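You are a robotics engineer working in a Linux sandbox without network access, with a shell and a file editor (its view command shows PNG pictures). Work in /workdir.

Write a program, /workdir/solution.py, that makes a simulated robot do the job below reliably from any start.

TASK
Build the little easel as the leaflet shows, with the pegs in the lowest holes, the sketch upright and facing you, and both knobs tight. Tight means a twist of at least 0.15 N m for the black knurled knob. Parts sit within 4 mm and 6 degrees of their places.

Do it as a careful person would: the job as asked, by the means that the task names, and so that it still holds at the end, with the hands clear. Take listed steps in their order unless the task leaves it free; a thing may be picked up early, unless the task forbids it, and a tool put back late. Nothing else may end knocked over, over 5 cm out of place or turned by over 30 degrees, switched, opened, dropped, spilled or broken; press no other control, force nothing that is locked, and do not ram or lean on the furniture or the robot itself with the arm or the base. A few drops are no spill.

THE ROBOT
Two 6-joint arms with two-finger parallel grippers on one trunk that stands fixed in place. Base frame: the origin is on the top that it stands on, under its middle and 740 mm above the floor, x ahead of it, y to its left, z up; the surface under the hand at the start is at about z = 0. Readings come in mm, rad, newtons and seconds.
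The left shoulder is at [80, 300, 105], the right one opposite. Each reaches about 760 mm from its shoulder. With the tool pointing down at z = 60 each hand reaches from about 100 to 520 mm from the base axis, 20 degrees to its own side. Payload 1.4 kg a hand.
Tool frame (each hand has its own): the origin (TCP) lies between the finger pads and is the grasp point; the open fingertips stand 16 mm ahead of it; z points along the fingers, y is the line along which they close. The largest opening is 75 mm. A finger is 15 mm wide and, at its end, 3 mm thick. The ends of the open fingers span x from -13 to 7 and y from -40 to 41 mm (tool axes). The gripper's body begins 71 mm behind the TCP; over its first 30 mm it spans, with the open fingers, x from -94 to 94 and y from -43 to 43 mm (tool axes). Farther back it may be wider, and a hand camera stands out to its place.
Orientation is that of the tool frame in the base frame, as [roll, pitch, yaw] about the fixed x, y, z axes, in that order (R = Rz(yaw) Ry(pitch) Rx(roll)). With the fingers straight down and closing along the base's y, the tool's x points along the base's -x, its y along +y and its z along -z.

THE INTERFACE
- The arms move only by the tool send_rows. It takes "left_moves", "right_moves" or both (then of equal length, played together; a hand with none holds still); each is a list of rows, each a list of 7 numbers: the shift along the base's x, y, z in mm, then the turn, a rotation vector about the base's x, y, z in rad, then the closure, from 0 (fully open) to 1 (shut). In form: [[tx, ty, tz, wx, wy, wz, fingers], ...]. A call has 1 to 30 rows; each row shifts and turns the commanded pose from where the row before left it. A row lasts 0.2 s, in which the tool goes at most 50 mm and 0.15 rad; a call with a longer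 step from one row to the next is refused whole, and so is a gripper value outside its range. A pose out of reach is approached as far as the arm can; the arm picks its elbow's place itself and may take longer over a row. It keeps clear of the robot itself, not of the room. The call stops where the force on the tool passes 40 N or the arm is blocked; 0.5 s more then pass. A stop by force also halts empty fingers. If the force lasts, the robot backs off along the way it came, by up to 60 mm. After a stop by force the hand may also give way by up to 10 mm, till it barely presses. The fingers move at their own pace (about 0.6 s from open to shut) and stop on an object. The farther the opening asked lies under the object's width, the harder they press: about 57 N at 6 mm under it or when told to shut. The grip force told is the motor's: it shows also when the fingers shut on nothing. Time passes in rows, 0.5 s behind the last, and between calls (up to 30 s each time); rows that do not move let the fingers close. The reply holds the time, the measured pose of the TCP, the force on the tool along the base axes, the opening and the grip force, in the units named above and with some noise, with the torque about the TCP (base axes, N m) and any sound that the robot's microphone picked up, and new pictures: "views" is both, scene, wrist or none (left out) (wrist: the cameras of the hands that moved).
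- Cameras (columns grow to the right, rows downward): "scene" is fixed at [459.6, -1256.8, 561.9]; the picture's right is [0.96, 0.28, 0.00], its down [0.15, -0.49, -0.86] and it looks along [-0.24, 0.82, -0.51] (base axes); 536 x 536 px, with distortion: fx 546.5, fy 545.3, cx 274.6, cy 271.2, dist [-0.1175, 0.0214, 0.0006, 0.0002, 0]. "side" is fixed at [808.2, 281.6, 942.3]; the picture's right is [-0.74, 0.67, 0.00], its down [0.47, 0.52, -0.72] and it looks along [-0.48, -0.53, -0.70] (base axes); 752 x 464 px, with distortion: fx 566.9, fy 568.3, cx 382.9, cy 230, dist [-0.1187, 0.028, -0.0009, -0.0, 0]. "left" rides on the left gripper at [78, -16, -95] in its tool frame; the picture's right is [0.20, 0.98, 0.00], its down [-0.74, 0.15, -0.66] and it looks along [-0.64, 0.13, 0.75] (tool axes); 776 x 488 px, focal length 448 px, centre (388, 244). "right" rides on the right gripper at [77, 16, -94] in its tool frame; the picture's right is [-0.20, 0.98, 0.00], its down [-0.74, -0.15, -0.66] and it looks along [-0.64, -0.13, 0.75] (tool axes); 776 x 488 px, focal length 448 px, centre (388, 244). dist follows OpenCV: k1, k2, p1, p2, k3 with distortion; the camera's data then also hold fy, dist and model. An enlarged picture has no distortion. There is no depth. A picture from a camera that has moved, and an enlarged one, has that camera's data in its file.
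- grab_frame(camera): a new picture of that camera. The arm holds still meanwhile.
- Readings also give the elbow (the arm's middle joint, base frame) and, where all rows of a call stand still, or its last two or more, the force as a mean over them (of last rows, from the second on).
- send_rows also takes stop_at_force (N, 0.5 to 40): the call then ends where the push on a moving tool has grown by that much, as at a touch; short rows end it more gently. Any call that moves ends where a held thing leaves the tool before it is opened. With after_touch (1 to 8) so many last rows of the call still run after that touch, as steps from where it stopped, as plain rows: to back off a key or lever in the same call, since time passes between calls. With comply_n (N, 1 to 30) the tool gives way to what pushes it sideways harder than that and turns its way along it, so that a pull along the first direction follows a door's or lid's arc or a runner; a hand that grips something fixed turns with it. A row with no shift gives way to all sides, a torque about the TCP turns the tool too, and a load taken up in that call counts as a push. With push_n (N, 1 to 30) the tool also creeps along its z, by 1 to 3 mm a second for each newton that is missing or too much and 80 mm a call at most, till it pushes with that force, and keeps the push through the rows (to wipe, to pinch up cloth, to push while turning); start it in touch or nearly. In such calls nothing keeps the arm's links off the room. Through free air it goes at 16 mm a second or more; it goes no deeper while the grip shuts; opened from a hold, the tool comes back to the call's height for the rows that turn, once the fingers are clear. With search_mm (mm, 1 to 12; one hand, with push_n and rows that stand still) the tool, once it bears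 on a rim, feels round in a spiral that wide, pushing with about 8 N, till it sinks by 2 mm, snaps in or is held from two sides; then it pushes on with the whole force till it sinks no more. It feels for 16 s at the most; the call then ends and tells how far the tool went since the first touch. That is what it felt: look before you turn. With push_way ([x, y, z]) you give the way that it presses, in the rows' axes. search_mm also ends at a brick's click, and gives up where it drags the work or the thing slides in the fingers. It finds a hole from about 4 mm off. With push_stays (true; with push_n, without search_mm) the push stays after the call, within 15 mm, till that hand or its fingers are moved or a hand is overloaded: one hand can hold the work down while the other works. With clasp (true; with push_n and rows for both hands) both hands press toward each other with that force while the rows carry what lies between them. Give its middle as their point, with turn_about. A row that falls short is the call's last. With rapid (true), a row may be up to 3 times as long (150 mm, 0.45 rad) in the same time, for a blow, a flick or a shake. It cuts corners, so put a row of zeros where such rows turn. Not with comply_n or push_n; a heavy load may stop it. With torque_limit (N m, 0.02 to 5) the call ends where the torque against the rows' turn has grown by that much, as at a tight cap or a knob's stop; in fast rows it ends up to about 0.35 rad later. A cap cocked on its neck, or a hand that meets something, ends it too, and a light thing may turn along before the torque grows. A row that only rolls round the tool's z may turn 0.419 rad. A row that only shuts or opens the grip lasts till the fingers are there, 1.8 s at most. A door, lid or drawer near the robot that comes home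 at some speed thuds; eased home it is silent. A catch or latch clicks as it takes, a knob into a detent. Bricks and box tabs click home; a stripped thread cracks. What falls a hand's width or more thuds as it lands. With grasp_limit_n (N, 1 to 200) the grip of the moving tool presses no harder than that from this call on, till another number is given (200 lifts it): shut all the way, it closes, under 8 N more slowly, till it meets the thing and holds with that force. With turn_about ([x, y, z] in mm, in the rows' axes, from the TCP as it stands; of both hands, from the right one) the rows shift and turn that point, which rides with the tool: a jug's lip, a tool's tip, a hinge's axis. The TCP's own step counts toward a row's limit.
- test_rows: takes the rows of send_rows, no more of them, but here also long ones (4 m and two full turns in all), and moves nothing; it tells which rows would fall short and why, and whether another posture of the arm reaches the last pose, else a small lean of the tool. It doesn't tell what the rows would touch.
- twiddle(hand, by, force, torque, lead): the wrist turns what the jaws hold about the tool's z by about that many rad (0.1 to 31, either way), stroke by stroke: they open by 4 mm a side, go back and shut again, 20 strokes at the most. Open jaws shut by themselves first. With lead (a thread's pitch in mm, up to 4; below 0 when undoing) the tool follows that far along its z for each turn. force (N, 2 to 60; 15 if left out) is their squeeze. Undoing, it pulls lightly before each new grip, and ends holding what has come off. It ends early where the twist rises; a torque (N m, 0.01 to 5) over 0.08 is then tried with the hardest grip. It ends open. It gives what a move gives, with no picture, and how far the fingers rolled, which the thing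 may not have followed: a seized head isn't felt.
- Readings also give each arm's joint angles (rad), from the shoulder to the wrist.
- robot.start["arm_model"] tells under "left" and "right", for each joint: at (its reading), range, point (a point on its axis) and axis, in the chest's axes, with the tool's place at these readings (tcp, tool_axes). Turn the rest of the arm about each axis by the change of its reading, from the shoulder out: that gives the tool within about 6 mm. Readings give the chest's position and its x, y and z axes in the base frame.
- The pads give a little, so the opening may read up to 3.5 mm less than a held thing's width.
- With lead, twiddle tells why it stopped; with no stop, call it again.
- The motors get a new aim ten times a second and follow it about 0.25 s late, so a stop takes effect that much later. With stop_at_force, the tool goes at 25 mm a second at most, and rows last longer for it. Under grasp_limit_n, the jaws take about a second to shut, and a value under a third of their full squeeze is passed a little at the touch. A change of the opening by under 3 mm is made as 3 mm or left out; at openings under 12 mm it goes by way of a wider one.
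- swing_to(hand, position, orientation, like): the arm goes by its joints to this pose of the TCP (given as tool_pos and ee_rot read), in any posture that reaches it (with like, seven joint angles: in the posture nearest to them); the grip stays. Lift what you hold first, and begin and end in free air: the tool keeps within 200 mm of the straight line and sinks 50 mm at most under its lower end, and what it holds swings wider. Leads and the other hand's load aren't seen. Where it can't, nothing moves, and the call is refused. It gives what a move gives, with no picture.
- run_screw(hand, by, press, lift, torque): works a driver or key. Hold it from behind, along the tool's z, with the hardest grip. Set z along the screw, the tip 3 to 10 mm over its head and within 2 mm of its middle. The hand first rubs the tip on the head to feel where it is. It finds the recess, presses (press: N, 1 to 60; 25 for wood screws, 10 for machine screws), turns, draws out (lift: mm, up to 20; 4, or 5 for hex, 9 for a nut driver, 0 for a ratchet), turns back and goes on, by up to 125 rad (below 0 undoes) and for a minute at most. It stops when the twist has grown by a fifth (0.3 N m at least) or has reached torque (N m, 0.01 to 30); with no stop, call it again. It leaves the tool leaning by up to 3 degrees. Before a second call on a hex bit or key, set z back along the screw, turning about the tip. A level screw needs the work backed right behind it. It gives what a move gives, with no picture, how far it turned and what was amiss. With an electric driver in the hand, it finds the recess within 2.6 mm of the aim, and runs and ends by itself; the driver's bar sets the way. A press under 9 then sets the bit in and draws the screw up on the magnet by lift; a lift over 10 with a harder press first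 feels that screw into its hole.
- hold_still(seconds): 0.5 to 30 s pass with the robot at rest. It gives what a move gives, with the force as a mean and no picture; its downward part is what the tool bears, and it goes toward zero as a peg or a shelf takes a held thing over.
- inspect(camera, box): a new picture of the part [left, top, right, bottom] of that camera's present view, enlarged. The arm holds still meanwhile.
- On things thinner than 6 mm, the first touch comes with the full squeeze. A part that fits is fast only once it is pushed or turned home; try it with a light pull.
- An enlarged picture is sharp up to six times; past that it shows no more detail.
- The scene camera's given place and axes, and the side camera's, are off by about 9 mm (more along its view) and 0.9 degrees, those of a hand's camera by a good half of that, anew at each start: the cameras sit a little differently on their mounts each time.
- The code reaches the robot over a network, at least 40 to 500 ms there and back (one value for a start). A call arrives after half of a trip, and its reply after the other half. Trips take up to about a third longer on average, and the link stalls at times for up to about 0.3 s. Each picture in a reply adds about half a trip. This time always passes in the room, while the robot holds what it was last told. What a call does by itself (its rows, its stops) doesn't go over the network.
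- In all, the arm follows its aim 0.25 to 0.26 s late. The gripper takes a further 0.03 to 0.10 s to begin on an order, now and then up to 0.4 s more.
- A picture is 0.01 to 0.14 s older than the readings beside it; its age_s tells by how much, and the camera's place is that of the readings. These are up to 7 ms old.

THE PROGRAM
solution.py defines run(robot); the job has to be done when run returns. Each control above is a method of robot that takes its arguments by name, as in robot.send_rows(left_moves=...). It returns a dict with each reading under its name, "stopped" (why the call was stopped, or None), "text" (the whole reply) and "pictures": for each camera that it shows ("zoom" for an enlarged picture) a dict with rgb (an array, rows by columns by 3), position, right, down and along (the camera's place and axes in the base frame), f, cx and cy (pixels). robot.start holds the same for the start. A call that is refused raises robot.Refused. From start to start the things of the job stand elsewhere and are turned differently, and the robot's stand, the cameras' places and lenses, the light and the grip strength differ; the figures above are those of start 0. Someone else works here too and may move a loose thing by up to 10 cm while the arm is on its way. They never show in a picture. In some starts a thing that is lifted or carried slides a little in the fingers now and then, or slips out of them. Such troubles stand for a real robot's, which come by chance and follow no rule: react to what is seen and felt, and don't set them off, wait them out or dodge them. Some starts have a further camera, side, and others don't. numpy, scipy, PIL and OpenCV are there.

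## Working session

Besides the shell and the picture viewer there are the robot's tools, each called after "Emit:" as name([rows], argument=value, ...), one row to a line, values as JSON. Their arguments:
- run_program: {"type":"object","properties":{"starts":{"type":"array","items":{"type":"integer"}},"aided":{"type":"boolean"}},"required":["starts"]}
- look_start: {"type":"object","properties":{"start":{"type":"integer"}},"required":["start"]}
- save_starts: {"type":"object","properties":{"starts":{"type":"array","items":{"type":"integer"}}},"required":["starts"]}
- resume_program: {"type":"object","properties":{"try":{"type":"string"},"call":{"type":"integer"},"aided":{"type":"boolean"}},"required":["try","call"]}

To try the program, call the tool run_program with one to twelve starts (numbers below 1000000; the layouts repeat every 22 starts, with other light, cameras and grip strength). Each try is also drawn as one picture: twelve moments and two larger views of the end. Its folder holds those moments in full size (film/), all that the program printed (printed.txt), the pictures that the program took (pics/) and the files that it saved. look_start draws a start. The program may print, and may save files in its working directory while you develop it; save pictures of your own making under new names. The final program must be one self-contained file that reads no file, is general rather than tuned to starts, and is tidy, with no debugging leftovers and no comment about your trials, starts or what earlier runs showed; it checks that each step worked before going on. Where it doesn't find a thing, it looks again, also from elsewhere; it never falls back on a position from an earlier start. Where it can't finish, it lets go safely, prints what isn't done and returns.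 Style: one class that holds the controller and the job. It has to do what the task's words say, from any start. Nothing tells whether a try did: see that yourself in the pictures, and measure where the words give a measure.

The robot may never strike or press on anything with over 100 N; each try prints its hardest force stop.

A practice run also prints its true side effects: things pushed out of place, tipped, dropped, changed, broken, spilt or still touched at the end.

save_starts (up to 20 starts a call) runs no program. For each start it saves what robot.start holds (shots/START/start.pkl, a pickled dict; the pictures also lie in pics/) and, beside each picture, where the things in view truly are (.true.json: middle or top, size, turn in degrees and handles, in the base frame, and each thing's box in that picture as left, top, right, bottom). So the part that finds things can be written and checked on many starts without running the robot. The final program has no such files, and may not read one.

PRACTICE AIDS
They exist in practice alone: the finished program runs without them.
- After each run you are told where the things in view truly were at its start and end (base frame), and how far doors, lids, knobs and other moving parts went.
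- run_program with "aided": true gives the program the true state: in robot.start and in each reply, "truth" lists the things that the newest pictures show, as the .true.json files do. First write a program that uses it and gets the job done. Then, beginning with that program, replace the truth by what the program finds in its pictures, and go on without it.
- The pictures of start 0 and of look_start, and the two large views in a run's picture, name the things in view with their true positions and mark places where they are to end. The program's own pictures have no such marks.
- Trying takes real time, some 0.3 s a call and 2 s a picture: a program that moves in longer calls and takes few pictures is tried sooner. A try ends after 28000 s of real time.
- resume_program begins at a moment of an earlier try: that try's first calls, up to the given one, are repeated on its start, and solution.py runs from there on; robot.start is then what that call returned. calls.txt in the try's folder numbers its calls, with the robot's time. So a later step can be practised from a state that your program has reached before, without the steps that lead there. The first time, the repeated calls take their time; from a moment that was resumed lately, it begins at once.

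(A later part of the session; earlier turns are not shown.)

```bash
cd /workdir; cat core.py
```

```text
from things import *


class Setback(Exception):
    """A step did not go as it should."""


class Core:
    def __init__(self, robot):
        self.robot = robot
        self.random = np.random.default_rng(1)
        self.closure = 0.0
        self.note(robot.start)
        self.aim = self.reading
        names = PARTS + ["scene", "side", "right", "zero", "flex", "play"]
        self.slot = {name: slice(6 * i, 6 * i + 6) for i, name in enumerate(names)}
        self.cover = np.zeros((6 * len(names),) * 2)
        self.parent, self.local = {"hand": None}, {}
        pictures = robot.start["pictures"]
        self.mount = inv(self.reading) @ camera_pose(pictures["right"])
        self.believe("zero", None, np.zeros(6), np.radians([1.5] * 3 + [2.2] * 3))
        self.believe("flex", None, FLEX.copy(), np.radians([0.01, 0.06, 0.08, 0.25, 0.25, 0.3]))
        self.believe("play", None, np.zeros(6), PLAY)
        self.believe("right", "hand", self.mount, spread(5, 0.6))
        self.lens = {name: {key: value for key, value in picture.items() if key != "rgb"} | {"size": picture["rgb"].shape}
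                     for name, picture in pictures.items()}
        self.fixed = [name for name in ("scene", "side") if name in pictures]
        for name in self.fixed:
            self.believe(name, None, camera_pose(pictures[name]), spread([8, 8, 14], 0.9))
        self.walls = list(ROBOT)

    # ------------------------------------------------------------ what is where
    # One Kalman filter holds the arm's errors, the cameras' places and every part's pose on its parent.

    def note(self, reply):
        self.reading = frame(reply["right_tool_pos"], Rotation.from_euler("xyz", reply["right_ee_rot"]).as_matrix())
        self.width = max(reply["right_gripper_width"], 0.0)
        return reply

    def believe(self, name, parent, value, doubt):
        """Starts an estimate afresh."""
        slot = self.slot[name]
        self.parent[name], self.local[name] = parent, value
        self.cover[slot, :] = self.cover[:, slot] = 0
        self.cover[slot, slot] = np.diag(doubt ** 2)

    def loosen(self, name, share=1.0):
        """Adds to a thing's doubt a share of how it may have moved unnoticed: slipped, been pushed or settled."""
        parent, T = self.parent[name], self.local[name]
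        if parent == "hand":
            A = adjoint(inv(T)) * spread([4, 0.3, 4], [0.8, 6, 0.8])
        elif parent is None:
            A = adjoint(inv(T) @ frame(self.outline(name).mean(0))) * spread([10, 10, 0.2], [0.1, 0.1, 5])
        else:
            A = np.diag(spread([1, 1, 1 if kind(name) == "upright" else 4], 2))
        self.cover[self.slot[name], self.slot[name]] += share ** 2 * A @ A.T

    def bend(self, q):
        """By how much the joints truly stand beyond their readings."""
        return self.local["zero"] + self.local["play"] + self.local["flex"] * burden(q)

    def angles(self):
        q = joints(self.reading)
        return q + self.bend(q)

    def track(self, name):
        """A thing's pose in the room, and how it changes with the filter's state."""
        T, J = np.eye(4), np.zeros((6, len(self.cover)))
        if name is None:
            return T, J
        if name == "hand":
            q = self.angles()
            F = chain(q)
            near = inv(F[6]) @ F[:6]
            axes = near[np.arange(6), :3, AXES]
            J[:, self.slot["zero"]] = J[:, self.slot["play"]] = np.c_[cross(near[:, :3, 3], axes), axes].T
            J[:, self.slot["flex"]] = J[:, self.slot["zero"]] * burden(q)
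            return F[6], J
        T, J = self.track(self.parent[name])
        J = adjoint(inv(self.local[name])) @ J
        J[:, self.slot[name]] += np.eye(6)
        return T @ self.local[name], J

    def pose(self, name):
        return self.track(name)[0]

    def relation(self, base, name):
        (A, JA), (B, JB) = self.track(base), self.track(name)
        T = inv(A) @ B
        return T, JB - adjoint(inv(T)) @ JA

    def attach(self, name, parent, alike=np.eye(4)):
        """From now on the thing rides with this parent; alike turns its axes in a way that its shape does not show."""
        A = np.eye(len(self.cover))
        T, J = self.relation(parent, name)
        self.parent[name], self.local[name], A[self.slot[name]] = parent, T @ alike, adjoint(inv(alike)) @ J
        self.cover = A @ self.cover @ A.T

    def absorb(self, base, name, pose, info, pull=np.zeros(6)):
        """Takes in a measured pose of one thing seen from another."""
        applied = np.zeros(len(self.cover))
        for _ in range(3):
            T, H = self.relation(base, name)
            gain = self.cover @ H.T @ np.linalg.inv(np.eye(6) + info @ H @ self.cover @ H.T)
            step = gain @ (info @ (untwist(inv(T) @ pose) + H @ applied) + pull) - applied
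            applied += step
            for key, value in self.local.items():
                change = step[self.slot[key]]
                self.local[key] = value + change if value.ndim == 1 else value @ twist(change)
        self.cover = self.cover - gain @ info @ H @ self.cover
        self.cover = (self.cover + self.cover.T) / 2

    def shake(self, before):
        """After a move, the joints' small play no longer is what it was."""
        turned = np.degrees(np.abs(joints(before) - joints(self.reading)))
        keep = np.exp(-np.minimum(turned, 0.5) / 3 - turned / 20)
        slot = self.slot["play"]
        self.local["play"] = keep * self.local["play"]
        self.cover[slot, :] *= keep[:, None]
        self.cover[:, slot] *= keep
        self.cover[slot, slot] += np.diag((1 - keep ** 2) * PLAY ** 2)

    def known(self):
        return [name for name in PARTS if name in self.local]

    def rides(self, name, carrier):
        return name is not None and (name == carrier or self.rides(self.parent[name], carrier))

    def load(self, carrier="hand"):
        return [name for name in self.known() if self.rides(name, carrier)]

    def outline(self, name):
        return apply(self.pose(name), WIRES[kind(name)])

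    # ------------------------------------------------------------ seeing

    def screens(self, camera, name):
        """The solids that may hide a thing from a camera, in the camera's frame."""
        F, eye = chain(self.angles()), inv(self.pose(camera))
        bodies = [(SHAPES[kind(n)]["solids"], self.pose(n)) for n in self.known() if n != name]
        bodies += [([planes], F[link] @ shift(y=side * self.width / 2)) for link, side, planes, _ in ARM[2 * (camera == "right"):]]
        return [planes for solids, T in bodies for planes in moved(solids, eye @ T)]

    def picture(self, camera, points=None):
        """A view from that camera, enlarged round these points of the room where that shows more."""
        lens = self.lens[camera]
        size = np.array(lens["size"][1::-1], float)
        zoom = 1.0
        if points is not None:
            seen = apply(inv(self.pose(camera)), points)
            ray = (seen[:, :2] / np.maximum(seen[:, 2:], 1)).clip(-1, 1)
            ray *= 1 + (lens["dist"][0] if lens.get("dist") is not None else 0) * (ray ** 2).sum(1, keepdims=True)
            uv = (ray * lens["f"] + [lens["cx"], lens["cy"]]).clip(0, size)
            zoom = min(6.0, (size / (np.ptp(uv, axis=0) + 0.05 * lens["f"])).min(), seen[:, 2].mean() / lens["f"] / 0.2)
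        if zoom < 1.3:
            picture = self.robot.grab_frame(camera=camera)["pictures"][camera]
        else:
            half = size / zoom / 2
            middle = np.clip((uv.min(0) + uv.max(0)) / 2, half, size - half)
            window = [int(round(value)) for value in np.r_[middle - half, middle + half]]
            picture = self.robot.inspect(camera=camera, box=window)["pictures"]["zoom"]
        view = make_view(picture) | {"camera": camera}
        if camera == "right":
            self.reading = view["pose"] @ inv(self.mount)
        return view

    def match(self, view, name, model=None):
        """Fits a thing to a view from where it is believed to be."""
        T, H = self.relation(view["camera"], name)
        cover = 1.5 * H @ self.cover @ H.T + np.diag(spread(0.2, 0.06) ** 2)
        return fit(view, model or SHAPES[kind(name)], T, cover, [] if model else self.screens(view["camera"], name))

    def accept(self, view, name, found):
        flaws, ray = np.diag(spread(0.15, 0.1) ** 2), inv(found["pose"])[:3, 3]
        flaws[:3, :3] += np.outer(ray, ray) * (0.2 / np.ptp(WIRES.get(kind(name), 100 * np.eye(3)), axis=0).max()) ** 2
        soften = np.linalg.inv(np.eye(6) + found["info"] @ flaws)
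        self.absorb(view["camera"], name, found["pose"], soften @ found["info"], soften @ found["pull"])

    def study(self, view, names):
        """Refines the named things from a view. Gives for each True (seen), False (missed) or None (hidden)."""
        verdict = {}
        for name in names:
            found, cover = self.match(view, name), self.cover.copy()
            if found["pieces"] >= 10 and name != "holder" and (found["share"] < 0.8 or found["odds"] > 4):
                self.loosen(name)
                wider = self.match(view, name)
                if wider["pieces"] >= 14 and wider["share"] > max(0.7, found["share"] + (-0.02 if found["odds"] > 4 else 0.12)):
                    found = wider
                    self.log("   wider", name)
                else:
                    self.cover = cover
            self.trace(view, name, found)
            verdict[name] = None if found["pieces"] < 10 else bool(found["share"] > 0.55 and found["odds"] < 5.5)
            if verdict[name]:
                self.accept(view, name, found)
        return verdict

    def look(self, names, camera="right", points=None):
        return self.study(self.picture(camera, points), names)

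    def see_fingers(self, view):
        found = self.match(view, "hand", finger_outline(self.width))
        if found["share"] > 0.7:
            self.accept(view, "hand", found)

    # ------------------------------------------------------------ keeping clear

    def obstacles(self, skip=(), placed=None):
        """What the arm must keep clear of: (solids, lowest corner, highest corner) in the room's frame."""
        poses = {name: self.pose(name) for name in self.known() if not self.rides(name, "hand")} | (placed or {})
        bodies = [(moved(SHAPES[kind(name)]["solids"], T), apply(T, WIRES[kind(name)]))
                  for name, T in poses.items() if name not in skip]
        bodies += [([hull(points)], points) for points in self.walls]
        return [(solids, points.min(0), points.max(0)) for solids, points in bodies]

    def slack(self, q):
        """How far in degrees the joints, and their readings, are from the nearest limit."""
        zero = self.local["zero"]
        return np.degrees(np.minimum(q - LIMITS[0] - zero.clip(0), LIMITS[1] - q + zero.clip(None, 0)).min(-1))

    def clearance(self, q, obstacles, width, carried=np.zeros((0, 3)), far=40.0):
        """For each set of joint angles, how near the arm and what it carries come to anything, in mm."""
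        F = chain(np.atleast_2d(q))
        clouds = [(link, points + Y * side * width / 2) for link, side, _, points in ARM] + [(6, carried)]
        cloud = np.concatenate([points @ F[:, link, :3, :3].transpose(0, 2, 1) + F[:, link, None, :3, 3]
                                for link, points in clouds], axis=1)
        room = np.minimum(cloud[..., 2], far)
        x, y, z = np.ascontiguousarray(cloud.reshape(-1, 3).T)
        for solids, low, high in obstacles:
            near = np.flatnonzero(np.abs(y - (low[1] + high[1]) / 2) < (high[1] - low[1]) / 2 + far)
            for values, i in ((z, 2), (x, 0)):
                near = near[np.abs(values[near] - (low[i] + high[i]) / 2) < (high[i] - low[i]) / 2 + far]
            for planes in solids if len(near) else ():
                distance = (planes[:, :3] @ cloud.reshape(-1, 3)[near].T - planes[:, 3:]).max(0)
                room.flat[near] = np.minimum(room.flat[near], distance)
        return room.min(1)

    def strain(self, poses, obstacles=None, width=0.0, cost=0.0):
        """A cost for each row of tool poses, which grows near joint limits and obstacles; inf where one is impossible."""
        q = joints(poses)
        free = self.slack(q).min(-1)
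        cost = cost + np.where(free > 2.5, 0.12 * np.clip(14 - free, 0, None), np.inf)
        if obstacles is not None:
            room = np.full(len(cost), 12.0)
            for angles, opening in zip(q.transpose(1, 0, 2), np.broadcast_to(width, q.shape[1])):
                index = np.flatnonzero(np.isfinite(cost) & (room > 1.5))
                for part in np.array_split(index, len(index) // 60 + 1) if len(index) else ():
                    room[part] = np.minimum(room[part], self.clearance(angles[part], obstacles, opening, far=12.0))
            cost = cost + np.where(room > 1.5, 5 / room.clip(1), np.inf)
        return cost

    def carried(self):
        return np.concatenate([np.zeros((0, 3))] + [apply(self.relation("hand", name)[0], WIRES[kind(name)])
                                                    for name in self.load()])

    def route(self, goal, margin):
        """Joint angles that lead to the goal's and keep clear of everything."""
        obstacles, carried = self.obstacles(), self.carried()
        width = max(self.width, 75 * (1 - self.closure))
        ends = np.array([self.angles(), goal])
        room = self.clearance(ends, obstacles, width, carried)
        lever = np.array([420, 400, 330, 230, 180, 110])

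        def spare(q):
            away = np.linalg.norm((q[:, None] - ends) * lever, axis=2)
            needed = np.minimum(margin, (np.minimum(room - 1.5, 0.75 * room) + 0.12 * away).min(1))
            return self.clearance(q, obstacles, width, carried) - needed

        def extend(a, b):
            """How far toward b the way from a is free."""
            q = np.linspace(a, b, int(np.linalg.norm((b - a) * lever) / 16) + 2)
            for first in range(1, len(q), 12):
                blocked = np.flatnonzero(spare(q[first:first + 12]) < 0)
                if len(blocked):
                    return q[max(first + blocked[0] - 2, 0)]
            return b

        T = chain(ends)[:, 6]
        targets = [joints(shift(z=up) @ T[end] @ shift(z=-back)) for up, back in ((40, 0), (0, 45), (70, 45)) for end in (0, 1)]
        trees, path = [[[ends[0]]], [[ends[1]]]], list(ends) if (extend(*ends) == goal).all() else None
        for attempt in range(0 if path else 500):
            lift = self.random.normal(size=6) * [0.5, 0.7, 0.7, 1, 0.7, 1] - [0, 0.7, 0.7, 0.7, 0, 0]
            target = ends[0] + self.random.uniform() * (goal - ends[0]) + min(0.2 + attempt / 100, 0.8) * lift
            target = np.clip(targets[attempt] if attempt < len(targets) else target, LIMITS[0] + 0.1, LIMITS[1] - 0.1)
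            for tree in (trees[attempt % 2], trees[1 - attempt % 2]):
                branch = min(tree, key=lambda branch: np.linalg.norm((branch[-1] - target) * lever))
                target = extend(branch[-1], target)
                tree.append(branch + [target])
            if (trees[0][-1][-1] == trees[1][-1][-1]).all():
                path = trees[0][-1] + trees[1][-1][-2::-1]
                break
        if not path:
            raise Setback("the arm finds no free way")
        for attempt in range(30 if len(path) > 2 else 0):
            length = np.r_[0, np.linalg.norm(np.diff(path, axis=0) * lever, axis=1).cumsum()]
            places = length[np.sort(self.random.choice(len(path), 2, False))] if attempt % 3 else np.sort(self.random.uniform(0, length[-1], 2))
            a, b = np.array([np.interp(places, length, column) for column in np.transpose(path)]).T
            if np.linalg.norm((b - a) * lever) < np.ptp(places) - 8 and (extend(a, b) == b).all():
                path = [q for q, at in zip(path, length) if at < places[0]] + [a, b] + [q for q, at in zip(path, length) if at > places[1]]
        return path

    def viewpoint(self, points, distance=220.0, toward=Z, scatter=0.45, skip=()):
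        """A pose of the tool from which its camera sees these points well, from about that direction."""
        count, middle = 2500, (points.min(0) + points.max(0)) / 2
        back = unit(toward) + scatter * self.random.normal(size=(count, 3))
        back /= np.linalg.norm(back, axis=1)[:, None]
        right = cross(self.random.normal(size=(count, 3)), back)
        right /= np.linalg.norm(right, axis=1)[:, None]
        C = np.tile(np.eye(4), (count, 1, 1))
        stretch = self.random.uniform(0.85, 1.5, count)
        C[:, :3] = np.stack([right, cross(right, back), -back, middle + back * distance * stretch[:, None]], axis=2)
        C = C @ turn(X, -9)
        q = joints(C @ inv(self.local["right"]))
        cost = (np.abs(q - self.angles()) @ [1.5, 1, 1, 0.7, 0.7, 0.5] * 0.12 + 2.5 * (1 - back @ unit(toward))
                + 0.8 * np.abs(np.log(stretch)) + np.where(self.slack(q) > 6, 0, np.inf))
        best = np.argsort(cost)[:60]
        best = best[np.isfinite(cost[best])]
        if len(best):
            best = best[self.clearance(q[best], self.obstacles(), self.width, self.carried()) > 35][:20]
        if not len(best):
            raise Setback("the hand finds no place to look from")
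        screens = [planes for solids, _, _ in self.obstacles(skip) for planes in solids]
        hidden = [behind(points[::len(points) // 60 + 1], C[i, :3, 3], screens, 1.0).mean() for i in best]
        return chain(q[best[np.argmin(cost[best] + 2 * np.array(hidden))]])[6]

    # ------------------------------------------------------------ moving
    # self.aim is what the tool's pose would read if nothing held the arm back.

    def as_read(self, T):
        """What the tool's pose reads when it truly is this one."""
        q = joints(T)
        return chain(q - self.bend(q))[6]

    def send(self, poses, pace, rest=2, **options):
        """Moves the aim through these poses, by no more than the pace in mm a row."""
        rows, before = [], self.reading
        for pose in poses:
            step = np.r_[pose[:3, 3] - self.aim[:3, 3], rotvec(pose @ inv(self.aim))]
            count = int(max(np.linalg.norm(step[:3]) / pace, np.linalg.norm(step[3:]) / min(0.14, pace / 150))) + 1
            rows += [[*map(float, step / count), self.closure]] * count
            self.aim = pose
        rows += [[0.0] * 6 + [self.closure]] * rest
        for first in range(0, len(rows), 30):
            reply = self.note(self.robot.send_rows(right_moves=rows[first:first + 30], **options))
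            if reply["stopped"]:
                self.aim = self.reading
                break
        self.shake(before)
        return reply

    def travel(self, T, margin=22.0):
        """Goes to a pose by a free way."""
        nodes = self.route(joints(T), margin)
        q = np.concatenate([np.linspace(a, b, 10) for a, b in zip(nodes, nodes[1:])])
        F = chain(q)[:, 6]
        length = np.r_[0, np.cumsum([max(np.multiply(gap(A, B), (1, 6))) for A, B in zip(F, F[1:])])]
        share = np.linspace(0, 1, int(length[-1] / (26 if self.load() else 36)) + 3)[1:]
        places = length[-1] * (share - np.sin(2 * np.pi * share) / 14)
        poses = [self.as_read(T) for T in chain(np.array([np.interp(places, length, column) for column in q.T]).T)[:, 6]]
        self.aim = self.reading
        stopped = self.send(poses, 48)["stopped"]
        if stopped:
            raise Setback(f"the arm was stopped on its way: {stopped}")

    def follow(self, poses, pace=15.0, **options):
        """Aims through these poses, whatever the tool may touch."""
        return self.send([self.as_read(T) for T in poses], pace, **options)

    def go(self, T, pace=15.0):
        """Goes straight to a pose from where the tool hangs free."""
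        self.aim = self.reading
        self.follow([T], pace)

    def settle(self, T, within, tries=2, point=(0, 0, 0)):
        """Corrects till a point of the tool is where it would be in this pose."""
        for _ in range(tries):
            now = self.pose("hand")
            if np.linalg.norm(apply(now, point) - apply(T, point)) < within and gap(now, T)[1] < within:
                break
            self.go(between(now, T, 0.75))
        self.aim = self.reading

    def relax(self):
        """Takes the aim back to where the tool is held, so that it does not spring away when it lets go."""
        if gap(self.aim, self.reading)[0] > 1.5:
            self.send([self.reading], 8, rest=0)

    def spread_to(self, width):
        """Sets the opening in mm that the fingers take during the next move."""
        self.closure = float(np.clip(1 - width / 75, 0, 1))

    def grip(self, width, force=200):
        """Opens or shuts to a width in mm, with no more than a force in N."""
        self.spread_to(width)
        self.send([], 1, rest=1, grasp_limit_n=force)
        return self.width
```

```bash
cd /workdir; sed -n 1,260p job.py
```

```text
from itertools import product
from core import *

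RESTING = spread([2.0, 2.0, 0.3], [0.1, 0.1, 2.0])


class Job(Core):
    # ------------------------------------------------------------ planning

    def mounted(self, name):
        return self.parent.get(name) == "plinth"

    def seat(self, name):
        """Where a part belongs, going by the parts that carry it."""
        number = name.split()[-1]
        if kind(name) in ("peg", "knob", "sketch"):
            carrier = "ledge" if name == "sketch" else f"upright {number}"
            return self.pose(carrier) @ inv(SEATS[carrier]) @ SEATS[name]
        if name in ("ledge", "clamp", "rail"):
            level = np.clip(self.pose(name)[2, 3], SEATS[name][2, 3], 225)
            a, b = (apply(self.local[f"upright {i}"], level * Z) for i in (1, 2))
            return self.pose("plinth") @ flat(*(a + b)[:2] / 2, np.degrees(np.arctan2(a[0] - b[0], b[1] - a[1]))) @ SEATS[name]
        return self.pose("plinth") @ SEATS[name]

    def options(self, name):
        """A part's grasps in all its alike turns, with their costs."""
        cost, G = map(np.array, zip(*GRASPS[kind(name)]))
        return np.repeat(cost[:, None], len(alike(name)), axis=1), alike(name) @ G[:, None]

    def pick_strain(self, name, T, G, cost, obstacles):
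        """The cost of each grasp for taking a part from this pose, or for putting it there."""
        tool, width = (T @ G).reshape(-1, 4, 4), WIDTHS[kind(name)] + 14
        cost = cost.ravel() + np.where((tool[:, 2, 2] < -0.3) & (np.abs(tool[:, 2, 1]) < 0.3), 0, np.inf)
        poses = np.stack([tool, tool @ shift(z=-45), shift(z=40) @ tool], axis=1)
        if obstacles is not None:
            screens = [planes for solids, _, _ in obstacles for planes in solids]
            top = apply(T, WIRES[kind(name)]).mean(0) + 12 * Z
            cost += sum(4 * behind((poses[:, i] @ MOUNT)[:, :3, 3], top, screens, -8) for i in (0, 1))
        return self.strain(poses, obstacles, width, cost).reshape(G.shape[:-2])

    def seat_strain(self, name, G, cost, plinth):
        """The cost of each grasp for bringing a part to its seat, with the plinth at this pose."""
        placed = {"plinth": plinth} | {other: plinth @ SEATS[other] for other in ORDER[:ORDER.index(name)]}
        seat, lead, width = plinth @ SEATS[name], LEADS[kind(name)], WIDTHS[kind(name)]
        tool = G.reshape(-1, 4, 4)
        poses = np.stack([seat @ tool, seat @ shift(z=lead.entry + lead.clear + 14) @ tool, seat @ tool @ shift(z=-30)], axis=1)
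        return self.strain(poses, self.obstacles([name], placed), width + 8, cost.ravel()).reshape(cost.shape)

    def floor_room(self, name, poses):
        """For each pose of a part, how near it comes to other things on the table, or to the table's edge."""
        others = [self.outline(other) for other in self.known() if not self.rides(other, name)]
        points = np.concatenate(others + [skin(corners(-50, 50, -100, 100, 0, 5) + STAND, 15)])
        local = np.einsum("nji,nmj->nmi", poses[:, :3, :3], points[points[:, 2] < 32] - poses[:, None, :3, 3])
        low, high = WIRES[kind(name)].min(0), WIRES[kind(name)].max(0)
        room = (np.abs(local - (low + high) / 2) - (high - low) / 2).max(2).min(1)
        forward = (inv(self.pose("holder")) @ poses)[:, 0] @ np.c_[corners(*np.c_[low, high].ravel()), np.ones(8)].T
        beyond = forward.max(1) - 320
        return np.minimum(room, np.maximum(30 - beyond / 2, -beyond) if name == "plinth" else 10 - beyond)

    def plan(self, name):
        """How to take a part: the grasp, and its alike turn for the seat or else a spot where to take it anew."""
        T, (cost, G) = self.pose(name), self.options(name)
        obstacles = self.obstacles([name])
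        picks = self.pick_strain(name, T, G, cost, obstacles)
        seats = self.seat_strain(name, G, 0 * cost, self.pose("plinth"))
        way = np.abs(joints(T @ G)[:, :, None] - joints(self.pose("plinth") @ SEATS[name] @ G)[:, None]).sum(-1)
        total = picks[:, :, None] + seats[:, None] + 0.15 * way
        if np.isfinite(total.min()):
            i, a, b = np.unravel_index(total.argmin(), total.shape)
            return G[i, a], G[i, a] @ inv(G[i, b]), None
        first, second = ([i for i in np.argsort(c, axis=None)[:24] if np.isfinite(c.flat[i])] for c in (picks, seats + cost))
        if not first or not second:
            raise Setback(f"no grasp on the {name} suits")
        first, second = ((G.reshape(-1, 4, 4)[index], c.flat[index]) for index, c in ((first, picks), (second, seats + cost)))
        if kind(name) == "brace":
            first = first[0], first[1] + 3 * (first[0][:, :3, 1] @ second[0][0, :3, 1] < 0)
        lying = shift(-T[0, 3], -T[1, 3], -self.outline(name)[:, 2].min()) @ T
        spots = np.array([flat(*STAND[:2], pan) @ flat(reach, 0, yaw) @ lying
                          for reach in range(220, 441, 30) for pan in range(-70, 61, 8) for yaw in range(0, 360, 15)])
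        spots = spots[(inv(self.pose("holder")) @ spots)[:, 0, 3] > 0]
        room = self.floor_room(name, spots)
        spots, rough = spots[room > 25], 40 / room[room > 25]
        rough += (np.linalg.norm(spots[:, :2, 3] - T[:2, 3], axis=1) + np.linalg.norm(spots[:, :2, 3] - self.pose("plinth")[:2, 3], axis=1)) / 400
        base = rough + sum(self.pick_strain(name, spots[:, None] @ g, np.eye(4)[None, None].repeat(len(spots), 0).repeat(len(g), 1),
                                            np.tile(c, (len(spots), 1)), None).min(1) for g, c in (first, second))
        best = np.inf, None, None
        for i in np.argsort(base)[:25]:
            if base[i] < best[0] - 1:
                down, up = (self.pick_strain(name, spots[i], g, c, obstacles) for g, c in (first, second))
                best = min(best, (rough[i] + down.min() + up.min(), first[0][down.argmin()], spots[i]), key=lambda item: item[0])
        if best[1] is None:
            raise Setback(f"there is no spot to take the {name} anew")
        return best[1], np.eye(4), best[2]

    # ------------------------------------------------------------ taking and leaving

    def company(self, name, T=None):
        """A part, after the big things near it that help to place it in a picture."""
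        at = (self.pose(name) if T is None else T)[:3, 3]
        near = [other for other in ("plinth", "holder", "upright 1", "upright 2", "ledge", "sketch", "clamp", "rail")
                if other != name and np.linalg.norm(self.outline(other) - at, axis=1).min() < 130]
        return near + [name]

    def reach(self, name, G, width, spare=14):
        """Brings the open fingers round a part."""
        goal = self.pose(name) @ G
        if gap(self.pose("hand"), goal)[0] < 45 and self.pose("hand")[:3, 1] @ goal[:3, 1] > 0.98:
            self.aim = self.reading
            self.follow([between(self.pose("hand"), goal, share) for share in np.linspace(0.1, 1, 10)])
            self.look(self.company(name))
        else:
            self.withdraw()
            self.spread_to(width + spare)
            self.travel(shift(z=15) @ goal @ shift(z=-45))
            if self.look(self.company(name))[name] is False:
                raise Setback(f"the {name} is not where it was")
            self.go(self.pose(name) @ G @ shift(z=-22))
            self.look(self.company(name))
            if spare < 10:
                self.settle(self.pose(name) @ G @ shift(z=-12), 0.9, 4)
            self.go(self.pose(name) @ G, 8)
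        self.settle(self.pose(name) @ G, 1.3)

    def shut(self, name, width):
        if not -4.5 < self.grip(0, 25 if width == WIDTHS["trough"] else 200) - width < 2:
            raise Setback(f"the fingers missed the {name}")

    def take(self, name, G, turned):
        """Takes a part, which then lies between the pads, and lifts it."""
        self.reach(name, G, WIDTHS[kind(name)])
        self.shut(name, WIDTHS[kind(name)])
        self.attach(name, "hand")
        A = adjoint(G) * spread([0.5, 2, 0.5], [1.5, 1, 1.5])
        self.cover[self.slot[name], self.slot[name]] += A @ A.T
        A = adjoint(inv(G))
        self.absorb("hand", name, inv(G), A.T @ np.diag(spread([30, 0.3, 30], [0.5, 30, 0.5]) ** -2) @ A)
        self.attach(name, "hand", turned)
        self.go(shift(z=40) @ self.pose("hand"), 10)

    def holding(self, name, T):
        """The tool's pose that has the held part at this pose."""
        return T @ inv(self.local[name])

    def check_hold(self, name, slip):
        """Allows for a slip of the held part."""
        if self.width < WIDTHS[kind(name)] - 4.5:
            raise Setback(f"the {name} has slipped out")
        self.loosen(name, slip)

    def let_go(self, name):
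        self.relax()
        self.grip(WIDTHS[kind(name)] + 10)

    def withdraw(self):
        """Draws the open fingers back if they are near anything."""
        if self.clearance(self.angles(), self.obstacles(), self.width)[0] < 9:
            self.go(self.pose("hand") @ shift(z=-35))

    def put_down(self, name, spot):
        self.travel(self.holding(name, shift(z=25) @ spot))
        self.check_hold(name, 0.25)
        self.look(self.company(name))
        self.go(self.holding(name, shift(z=3) @ spot))
        self.settle(self.holding(name, shift(z=3) @ spot), 1.5, 1)
        self.follow([self.holding(name, shift(z=-2) @ spot)], 3)
        T = self.pose(name)
        self.let_go(name)
        self.believe(name, None, shift(*(T - spot)[:2, 3]) @ spot, RESTING)
        self.look(self.company(name))

    def fetch(self, name):
        """Gets a part into the hand so that it can be brought to its seat."""
        for _ in range(3):
            G, turned, spot = self.plan(name)
            self.take(name, G, turned)
            if spot is None:
                return
            self.put_down(name, spot)
        raise Setback(f"the {name} cannot be taken as its seat needs")

    # ------------------------------------------------------------ fitting

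    def off_seat(self, name):
        d = untwist(inv(self.seat(name)) @ self.pose(name))
        return np.r_[d[:3], np.degrees(d[3:])]

    def look_at_seat(self, name, all_round=False, slip=0.05):
        """Looks at the held part and at where it goes, with the hand's camera or with all."""
        top = self.seat(name) @ shift(z=np.clip(self.off_seat(name)[2], 0, LEADS[kind(name)].entry))
        points = np.r_[apply(top, corners(-30, 30, -30, 30, -50, 30)), self.outline(name)]
        self.check_hold(name, slip)
        names = self.company(name, top)
        self.look(names)
        for camera in self.fixed if all_round else ():
            self.look(names, camera, points)

    def hover(self, name, pose):
        """Brings the held part to a pose, seen from its seat, by what the cameras show."""
        tip = self.local[name][:3, 3]
        self.go(self.holding(name, self.seat(name) @ pose), 10)
        for number in range(3):
            self.settle(self.holding(name, self.seat(name) @ pose), 1.0, 2, tip)
            self.look_at_seat(name, number == 0)
            miss = (inv(self.seat(name)) @ self.pose(name) - pose)[:3, 3]
            self.log("hover", name, miss)
            if np.linalg.norm(miss * [1, 1, 0.6]) < 1.5:
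                break
        self.settle(self.holding(name, self.seat(name) @ pose), 1.0, 1, tip)

    def lead(self, name, way, pace):
        """Moves the held part along a way like that of lead_in, and allows for what its touch may have shifted."""
        seat = self.seat(name)
        self.follow([pressing(self.holding(name, seat @ pose), apply(seat @ pose, point), -seat[:3, 2], depth)
                     for pose, depth, point in way], pace)
        self.jolt()

    def jolt(self):
        """Allows for what a touch may have shifted on the easel."""
        self.loosen("plinth", 0.15)
        for other in self.load("plinth"):
            self.loosen(other, 0.1 if kind(other) in ("trough", "brace", "plinth") else 0.4)

    def push_home(self, name):
        """Pushes a part that has found its way in down to its seat, wiggling it where it sticks."""
        before, stalls = np.inf, 0
        for _ in range(12):
            now = inv(self.seat(name)) @ self.pose(name)
            left = now[2, 3]
            stalls += left > before - 2
            if left < 1.2 + 0.4 * stalls or stalls > 3:
                break
            before, goal = left, frame(now[:3, 3] * max(1 - LEADS[kind(name)].stroke / left, 0))
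            wiggle, way = 0.7 * stalls + (kind(name) == "peg"), []
            for share in np.arange(1, 13) / 12:
                aside = wiggle * (share < 1) * np.array([np.cos(4 * np.pi * share), np.sin(4 * np.pi * share)])
                pose = frame(between(now, goal, share)[:3, 3], between(now, goal, min(3 * share, 1))[:3, :3])
                way.append((shift(*aside) @ pose, 2 * (stalls > 0 or pose[2, 3] < 0.5), np.zeros(3)))
            self.relax()
            self.lead(name, way, 6)
            self.look_at_seat(name, kind(name) == "ledge", 0.15)
            self.log("pushed", name, self.off_seat(name))

    def insert(self, name):
        """Leads the held part into its seat."""
        lead = LEADS[kind(name)]
        ways = [lead_in(name, (x, y)) for x in lead.sides for y in WAYS]
        tools = self.seat(name) @ np.array([[way[0][0], way[-3][0]] for way in ways]) @ inv(self.local[name])
        cost = self.strain(tools, self.obstacles(), self.width)
        if lead.rise:
            cost += [20 * (way[0][2] @ inv(self.local[name])[:3, 2] < 0) for way in ways]
        ways = [ways[i] for i in np.argsort(cost) if cost[i] <= cost.min() + 10]
        self.log("ways", cost)
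        above = self.seat(name) @ shift(z=lead.clear + 14) @ ways[0][0][0]
        self.travel(self.holding(name, above))
        self.look_at_seat(name, True, 0.25)
        if lead.clear:
            self.settle(self.holding(name, self.seat(name) @ shift(z=lead.clear + 8) @ ways[0][0][0]), 2, 2, self.local[name][:3, 3])
        for attempt in range(8):
            aside = shift(*self.random.normal(size=2) * min(attempt / 3, 1))
            way = [(aside @ pose, depth, point) for pose, depth, point in ways[attempt % len(ways)]]
```

```bash
cd /workdir; sed -n 260,500p job.py
```

```text
            way = [(aside @ pose, depth, point) for pose, depth, point in ways[attempt % len(ways)]]
            self.hover(name, way[0][0])
            self.lead(name, way[1:], 2.5)
            self.look_at_seat(name, bool(lead.rise), 0.15)
            self.log("led in", name, self.off_seat(name))
            if self.off_seat(name)[2] < (lead.entry - lead.rise / 2 + way[-1][0][2, 3]) / 2:
                return self.push_home(name)
            self.relax()
            self.follow([self.holding(name, self.seat(name) @ shift(z=lead.entry + 5))], 6)
        raise Setback(f"the {name} does not go in")

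    def release(self, name):
        """Lets go of a part in its seat and sees whether it sits there."""
        self.let_go(name)
        self.believe(name, "plinth", inv(self.pose("plinth")) @ self.seat(name), spread([1, 1, 3], 1.5))
        self.go(self.pose("hand") @ shift(z=-40))
        self.look(self.company(name))
        self.look(self.company(name), "scene", self.outline(name))

    def poke(self, name, point, way, cone=55.0, end=None):
        """The tool's pose on a part for pushing a point of it along a way, and on to a pose, with the shut fingers."""
        T = self.pose(name)
        R = Rotation.random(12000, random_state=self.random).as_matrix()
        R = R[R[:, :, 2] @ way > np.cos(np.radians(cone))]
        tips = R @ corners(-7, 4.5, -3.3, 3.3, 16, 16).T
        ahead = way @ tips
        weight = np.exp(ahead - ahead.max(1, keepdims=True))
        touch = (tips * weight[:, None]).sum(2) / weight.sum(1, keepdims=True)
        G = np.tile(np.eye(4), (len(R), 1, 1))
        G[:, :3] = np.concatenate([R, (point - touch - np.outer(ahead.max(1) - touch @ way, way))[:, :, None]], axis=2)
        poses = np.stack([T @ frame(6 * way) @ G, T @ frame(-10 * way) @ G @ shift(z=-25)], axis=1)
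        cost = 2 * (1 - R[:, :, 2] @ way) + 0.15 * np.abs(joints(T @ G) - self.angles()).sum(1)
        if end is not None:
            poses = np.stack([poses[:, 1], T @ G], axis=1)
            cost = self.strain((end @ G)[:, None], cost=cost)
        best = np.argsort(self.strain(poses, cost=cost))[:150]
        cost = self.strain(poses[best], self.obstacles([name]), 0, cost[best])
        if end is not None:
            cost = self.strain((end @ G[best])[:, None], self.obstacles([name], self.carrying(end)), 0, cost)
        if not np.isfinite(cost.min()):
            raise Setback(f"the fingertips cannot get at the {name}")
        return G[best[cost.argmin()]]

    def approach(self, name, G, way):
        """Brings the shut fingertips to just short of their place on a part."""
        self.withdraw()
        self.spread_to(0)
        self.travel(self.pose(name) @ frame(-10 * way) @ G @ shift(z=-25))
        self.look(self.company(name))
        self.go(self.pose(name) @ frame(-6 * way) @ G, 10)
        self.settle(self.pose(name) @ frame(-6 * way) @ G, 2, 1, 16 * Z)

    def nudge(self, name, point, way, depth):
        """Pushes a point of a part that far along a way, both given in the part's axes."""
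        G = self.poke(name, point, way)
        self.approach(name, G, way)
        T = self.pose(name)
        self.follow([T @ G, pressing(T @ frame(depth * way) @ G, apply(T, point), T[:3, :3] @ way, 2)], 2.5)
        self.follow([T @ frame(-10 * way) @ G @ shift(z=-25)], 10)
        self.jolt()
        self.loosen(name)

    # ------------------------------------------------------------ the knobs
    # The wrist cannot point straight down this high, so it swings round the knob's axis instead of rolling.

    def sweep(self, name, G):
        """The widest swing round a knob that the tool can make in a grasp: how wide, and where it starts."""
        angles = np.arange(0, 360, 4)
        tools = np.array([[self.seat(name) @ turn(Z, angle) @ shift(z=up) @ G for up in (-THREAD, 5)] for angle in angles])
        free = np.isfinite(self.strain(tools, self.obstacles([name]), 40)) & (self.slack(joints(tools)).min(1) > 5)
        length, last = max((np.argmin(np.r_[np.roll(free[::-1], -i), False]), -i) for i in range(len(free)))
        if length < 6:
            raise Setback(f"the wrist cannot turn the {name}")
        return 4 * (length - 1), angles[last - 1]

    def swing(self, name, G, start, end, pace, **options):
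        """Swings the tool round a knob's axis, from one angle to another."""
        T = self.seat(name) @ shift(z=self.off_seat(name)[2])
        angles = np.linspace(start, end, int(abs(end - start) / pace) + 2)
        return self.follow([T @ turn(Z, angle) @ G for angle in angles], 21, **options)

    def dial(self, name, turns):
        """Spins a loose knob down with a fingertip that circles on its top."""
        G = self.poke(name, 16 * Z, -Z, 40)
        self.approach(name, G, -Z)
        T = self.pose(name)
        angles = np.r_[0, np.linspace(0, 2 * np.pi * turns, 9 * turns + 1), 2 * np.pi * turns]
        way = [T @ shift(10 * np.cos(a), -10 * np.sin(a), -a / (2 * np.pi)) @ G for a in angles]
        self.follow([shift(z=4) @ way[0]] + [pressing(tool, apply(tool, 16 * Z), -Z, 2.5) for tool in way]
                    + [shift(z=25) @ way[-1]], 12)
        self.jolt()
        self.local[name] = self.local[name] @ shift(z=-turns / 2)
        self.loosen(name, turns / 8)
        self.look(self.company(name))

    def tighten(self, name):
        """Turns a knob in strokes till it resists."""
        (span, start), G = max(((self.sweep(name, G), G) for G in TWISTS), key=lambda item: item[0])
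        self.reach(name, inv(self.pose(name)) @ self.seat(name) @ shift(z=self.off_seat(name)[2]) @ turn(Z, start) @ G, 30)
        for _ in range(8):
            self.shut(name, 30)
            reply = self.swing(name, G, start, start - span, 5, torque_limit=0.25)
            self.log("stroke", reply["stopped"], reply["right_ft_torque"], reply["text"][-300:])
            self.relax()
            self.grip(42)
            self.jolt()
            self.loosen(name, 0.1)
            self.look(self.company(name))
            self.check([name, "plinth"])
            if reply["stopped"]:
                return True
            self.swing(name, G, start - span, start, 8)
        return False

    # ------------------------------------------------------------ turning the easel

    def carrying(self, T):
        """Where the easel's parts are if its plinth has this pose."""
        return {name: T @ self.relation("plinth", name)[0] for name in self.load("plinth")}

    def work_pose(self, names, front):
        """Where the plinth is to stand for these parts, with its front at about this angle to the arm."""
        now = self.pose("plinth")
        goals = []
        for reach in range(280, 391, 15):
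            for pan in range(-32, 60, 4):
                x, y = (flat(*STAND[:2], pan) @ shift(reach))[:2, 3]
                goals += [(abs(reach - 340) / 50 + abs(more) / 8 + np.hypot(x - now[0, 3], y - now[1, 3]) / 100,
                           x, y, pan + front + more) for more in (-6, 0, 6)]
        goals = np.array(goals)
        poses = np.array([flat(*goal[1:]) for goal in goals])
        cost = goals[:, 0] + 50 / self.floor_room("plinth", poses).clip(0.1)
        best = np.inf, None
        for i in np.argsort(cost)[:40]:
            if cost[i] < best[0] - 2.2 * len(names):
                grasps = [(name, *self.options(name)) for name in names]
                strain = sum(self.seat_strain(name, G, c, poses[i]).min() for name, c, G in grasps)
                best = min(best, (cost[i] + strain, goals[i, 1:]), key=lambda item: item[0])
        if best[1] is None:
            raise Setback("there is no room to turn the easel")
        return best[1]

    def way_to(self, goal):
        """Poses that take the plinth to a place and heading, clear of other things."""
        now = self.pose("plinth")
        start = np.array([*now[:2, 3], goal[2] + wrap(heading(now) - goal[2] - 60) + 60])
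        share, ways = np.linspace(0, 1, 21)[:, None], []
        for attempt in range(40):
            aside = self.random.normal(size=3) * [35, 35, 20] * (attempt > 0)
            way = np.array([flat(*pose) for pose in start + share * (goal - start) + 2 * share * (1 - share) * aside])
            least = (self.floor_room("plinth", way) + 30 * (1 - share[:, 0]) ** 8).min()
            ways.append((0.3 * max(18 - least, 0) + np.abs(aside).sum() / 150, way))
        return min(ways, key=lambda item: item[0])[1]

    def slide(self, goal):
        """Slides the easel, in as many holds as it takes, to a place and heading."""
        for _ in range(5):
            mm, degrees = gap(self.pose("plinth"), flat(*goal))
            if mm < 18 and degrees < 5:
                return
            way = self.way_to(goal)
            names = [name for name in ORDER[1:3] if self.mounted(name)] or ["plinth"]
            best = np.inf, None
            for name in names:
                width, spare, grasps = HANDLES[kind(name)]
                cost, G = map(np.array, zip(*grasps))
                on_plinth = self.relation("plinth", name)[0] @ G
                for index in range(0, len(way), 4):
                    placed = self.carrying(way[index])
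                    tool = way[index] @ on_plinth
                    here = self.strain(np.stack([tool, tool @ shift(z=-40)], axis=1), self.obstacles([name], placed), width + spare)
                    worst = here if index == 0 else np.maximum(worst, here)
                    total = cost + worst + len(way) - index
                    if index:
                        best = min(best, (total.min(), (name, G[total.argmin()], index)), key=lambda item: item[0])
            if best[1] is None:
                raise Setback("the easel cannot be held to turn it")
            name, G, index = best[1]
            self.log("slide", name, index, goal, G[:3, 3])
            self.reach(name, G, width, spare)
            self.shut(name, width)
            self.attach("plinth", "hand")
            self.follow([self.holding("plinth", T) for T in way[1:index + 1]], 10)
            lag = inv(self.pose("plinth")) @ way[index]
            self.follow([self.holding("plinth", way[index] @ between(np.eye(4), lag, 0.8))], 8)
            T = self.pose("plinth")
            self.relax()
            self.grip(width + spare)
            self.believe("plinth", None, flat(*T[:2, 3], heading(T)), spread([5, 5, 0.3], [0.1, 0.1, 3]))
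            self.go(self.pose("hand") @ shift(z=-45))
            self.look(["plinth"] + self.company("plinth")[:-1])
        raise Setback("the easel does not come round")

    def askew(self, T):
        """By how many degrees, clockwise, a plinth at this pose has to turn to face the robot."""
        return wrap(heading(T) - np.degrees(np.arctan2(-T[1, 3], -T[0, 3])) - 140) + 140

    def face_robot(self):
        """Swivels the easel by pushes on its plinth's corners till it faces the robot."""
        for _ in range(10):
            T = self.pose("plinth")
            if self.askew(T) < 10:
                return
            options = []
            for (point, way, pivot), angle in product(SHOVES, range(10, 61, 10)):
                poses = np.array([T @ about(pivot, turn(Z, -part)) for part in np.linspace(0, angle, angle // 5 + 1)])
                room = self.floor_room("plinth", poses)
                cost = (abs(self.askew(poses[-1])) + 3 * np.clip(35 - room[2:], 0, None).max()
                        + abs(np.linalg.norm(poses[-1, :3, 3] - STAND) - 340) / 4)
                if room.min() > min(room[0] - 4, 12):
                    options.append((cost, np.array(point), way, poses))
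            for _, point, way, poses in sorted(options, key=lambda option: option[0]):
                try:
                    G = self.poke("plinth", point, way, 70, poses[-1])
                    break
                except Setback:
                    continue
            else:
                break
            self.log("shove", point, len(poses), self.askew(T))
            self.approach("plinth", G, way)
            poses = self.pose("plinth") @ inv(T) @ poses
            self.follow([pose @ frame(3 * way) @ G for pose in poses] + [poses[-1] @ frame(-12 * way) @ G @ shift(z=-40)], 11)
            self.believe("plinth", None, poses[-1], spread([8, 8, 0.3], [0.1, 0.1, 4]))
            self.look(self.load("plinth"), "scene", self.outline("plinth"))
            self.look(self.load("plinth"))
            self.check(["plinth"])
        raise Setback("the easel does not come round to face the robot")

    def step(self, name):
        stage = {"upright 1": (ORDER[1:5], -66), "peg 1": (ORDER[5:], -108)}.get(name)
        if stage:
            self.slide(self.work_pose(*stage))
        self.fetch(name)
        self.insert(name)
        self.release(name)
```

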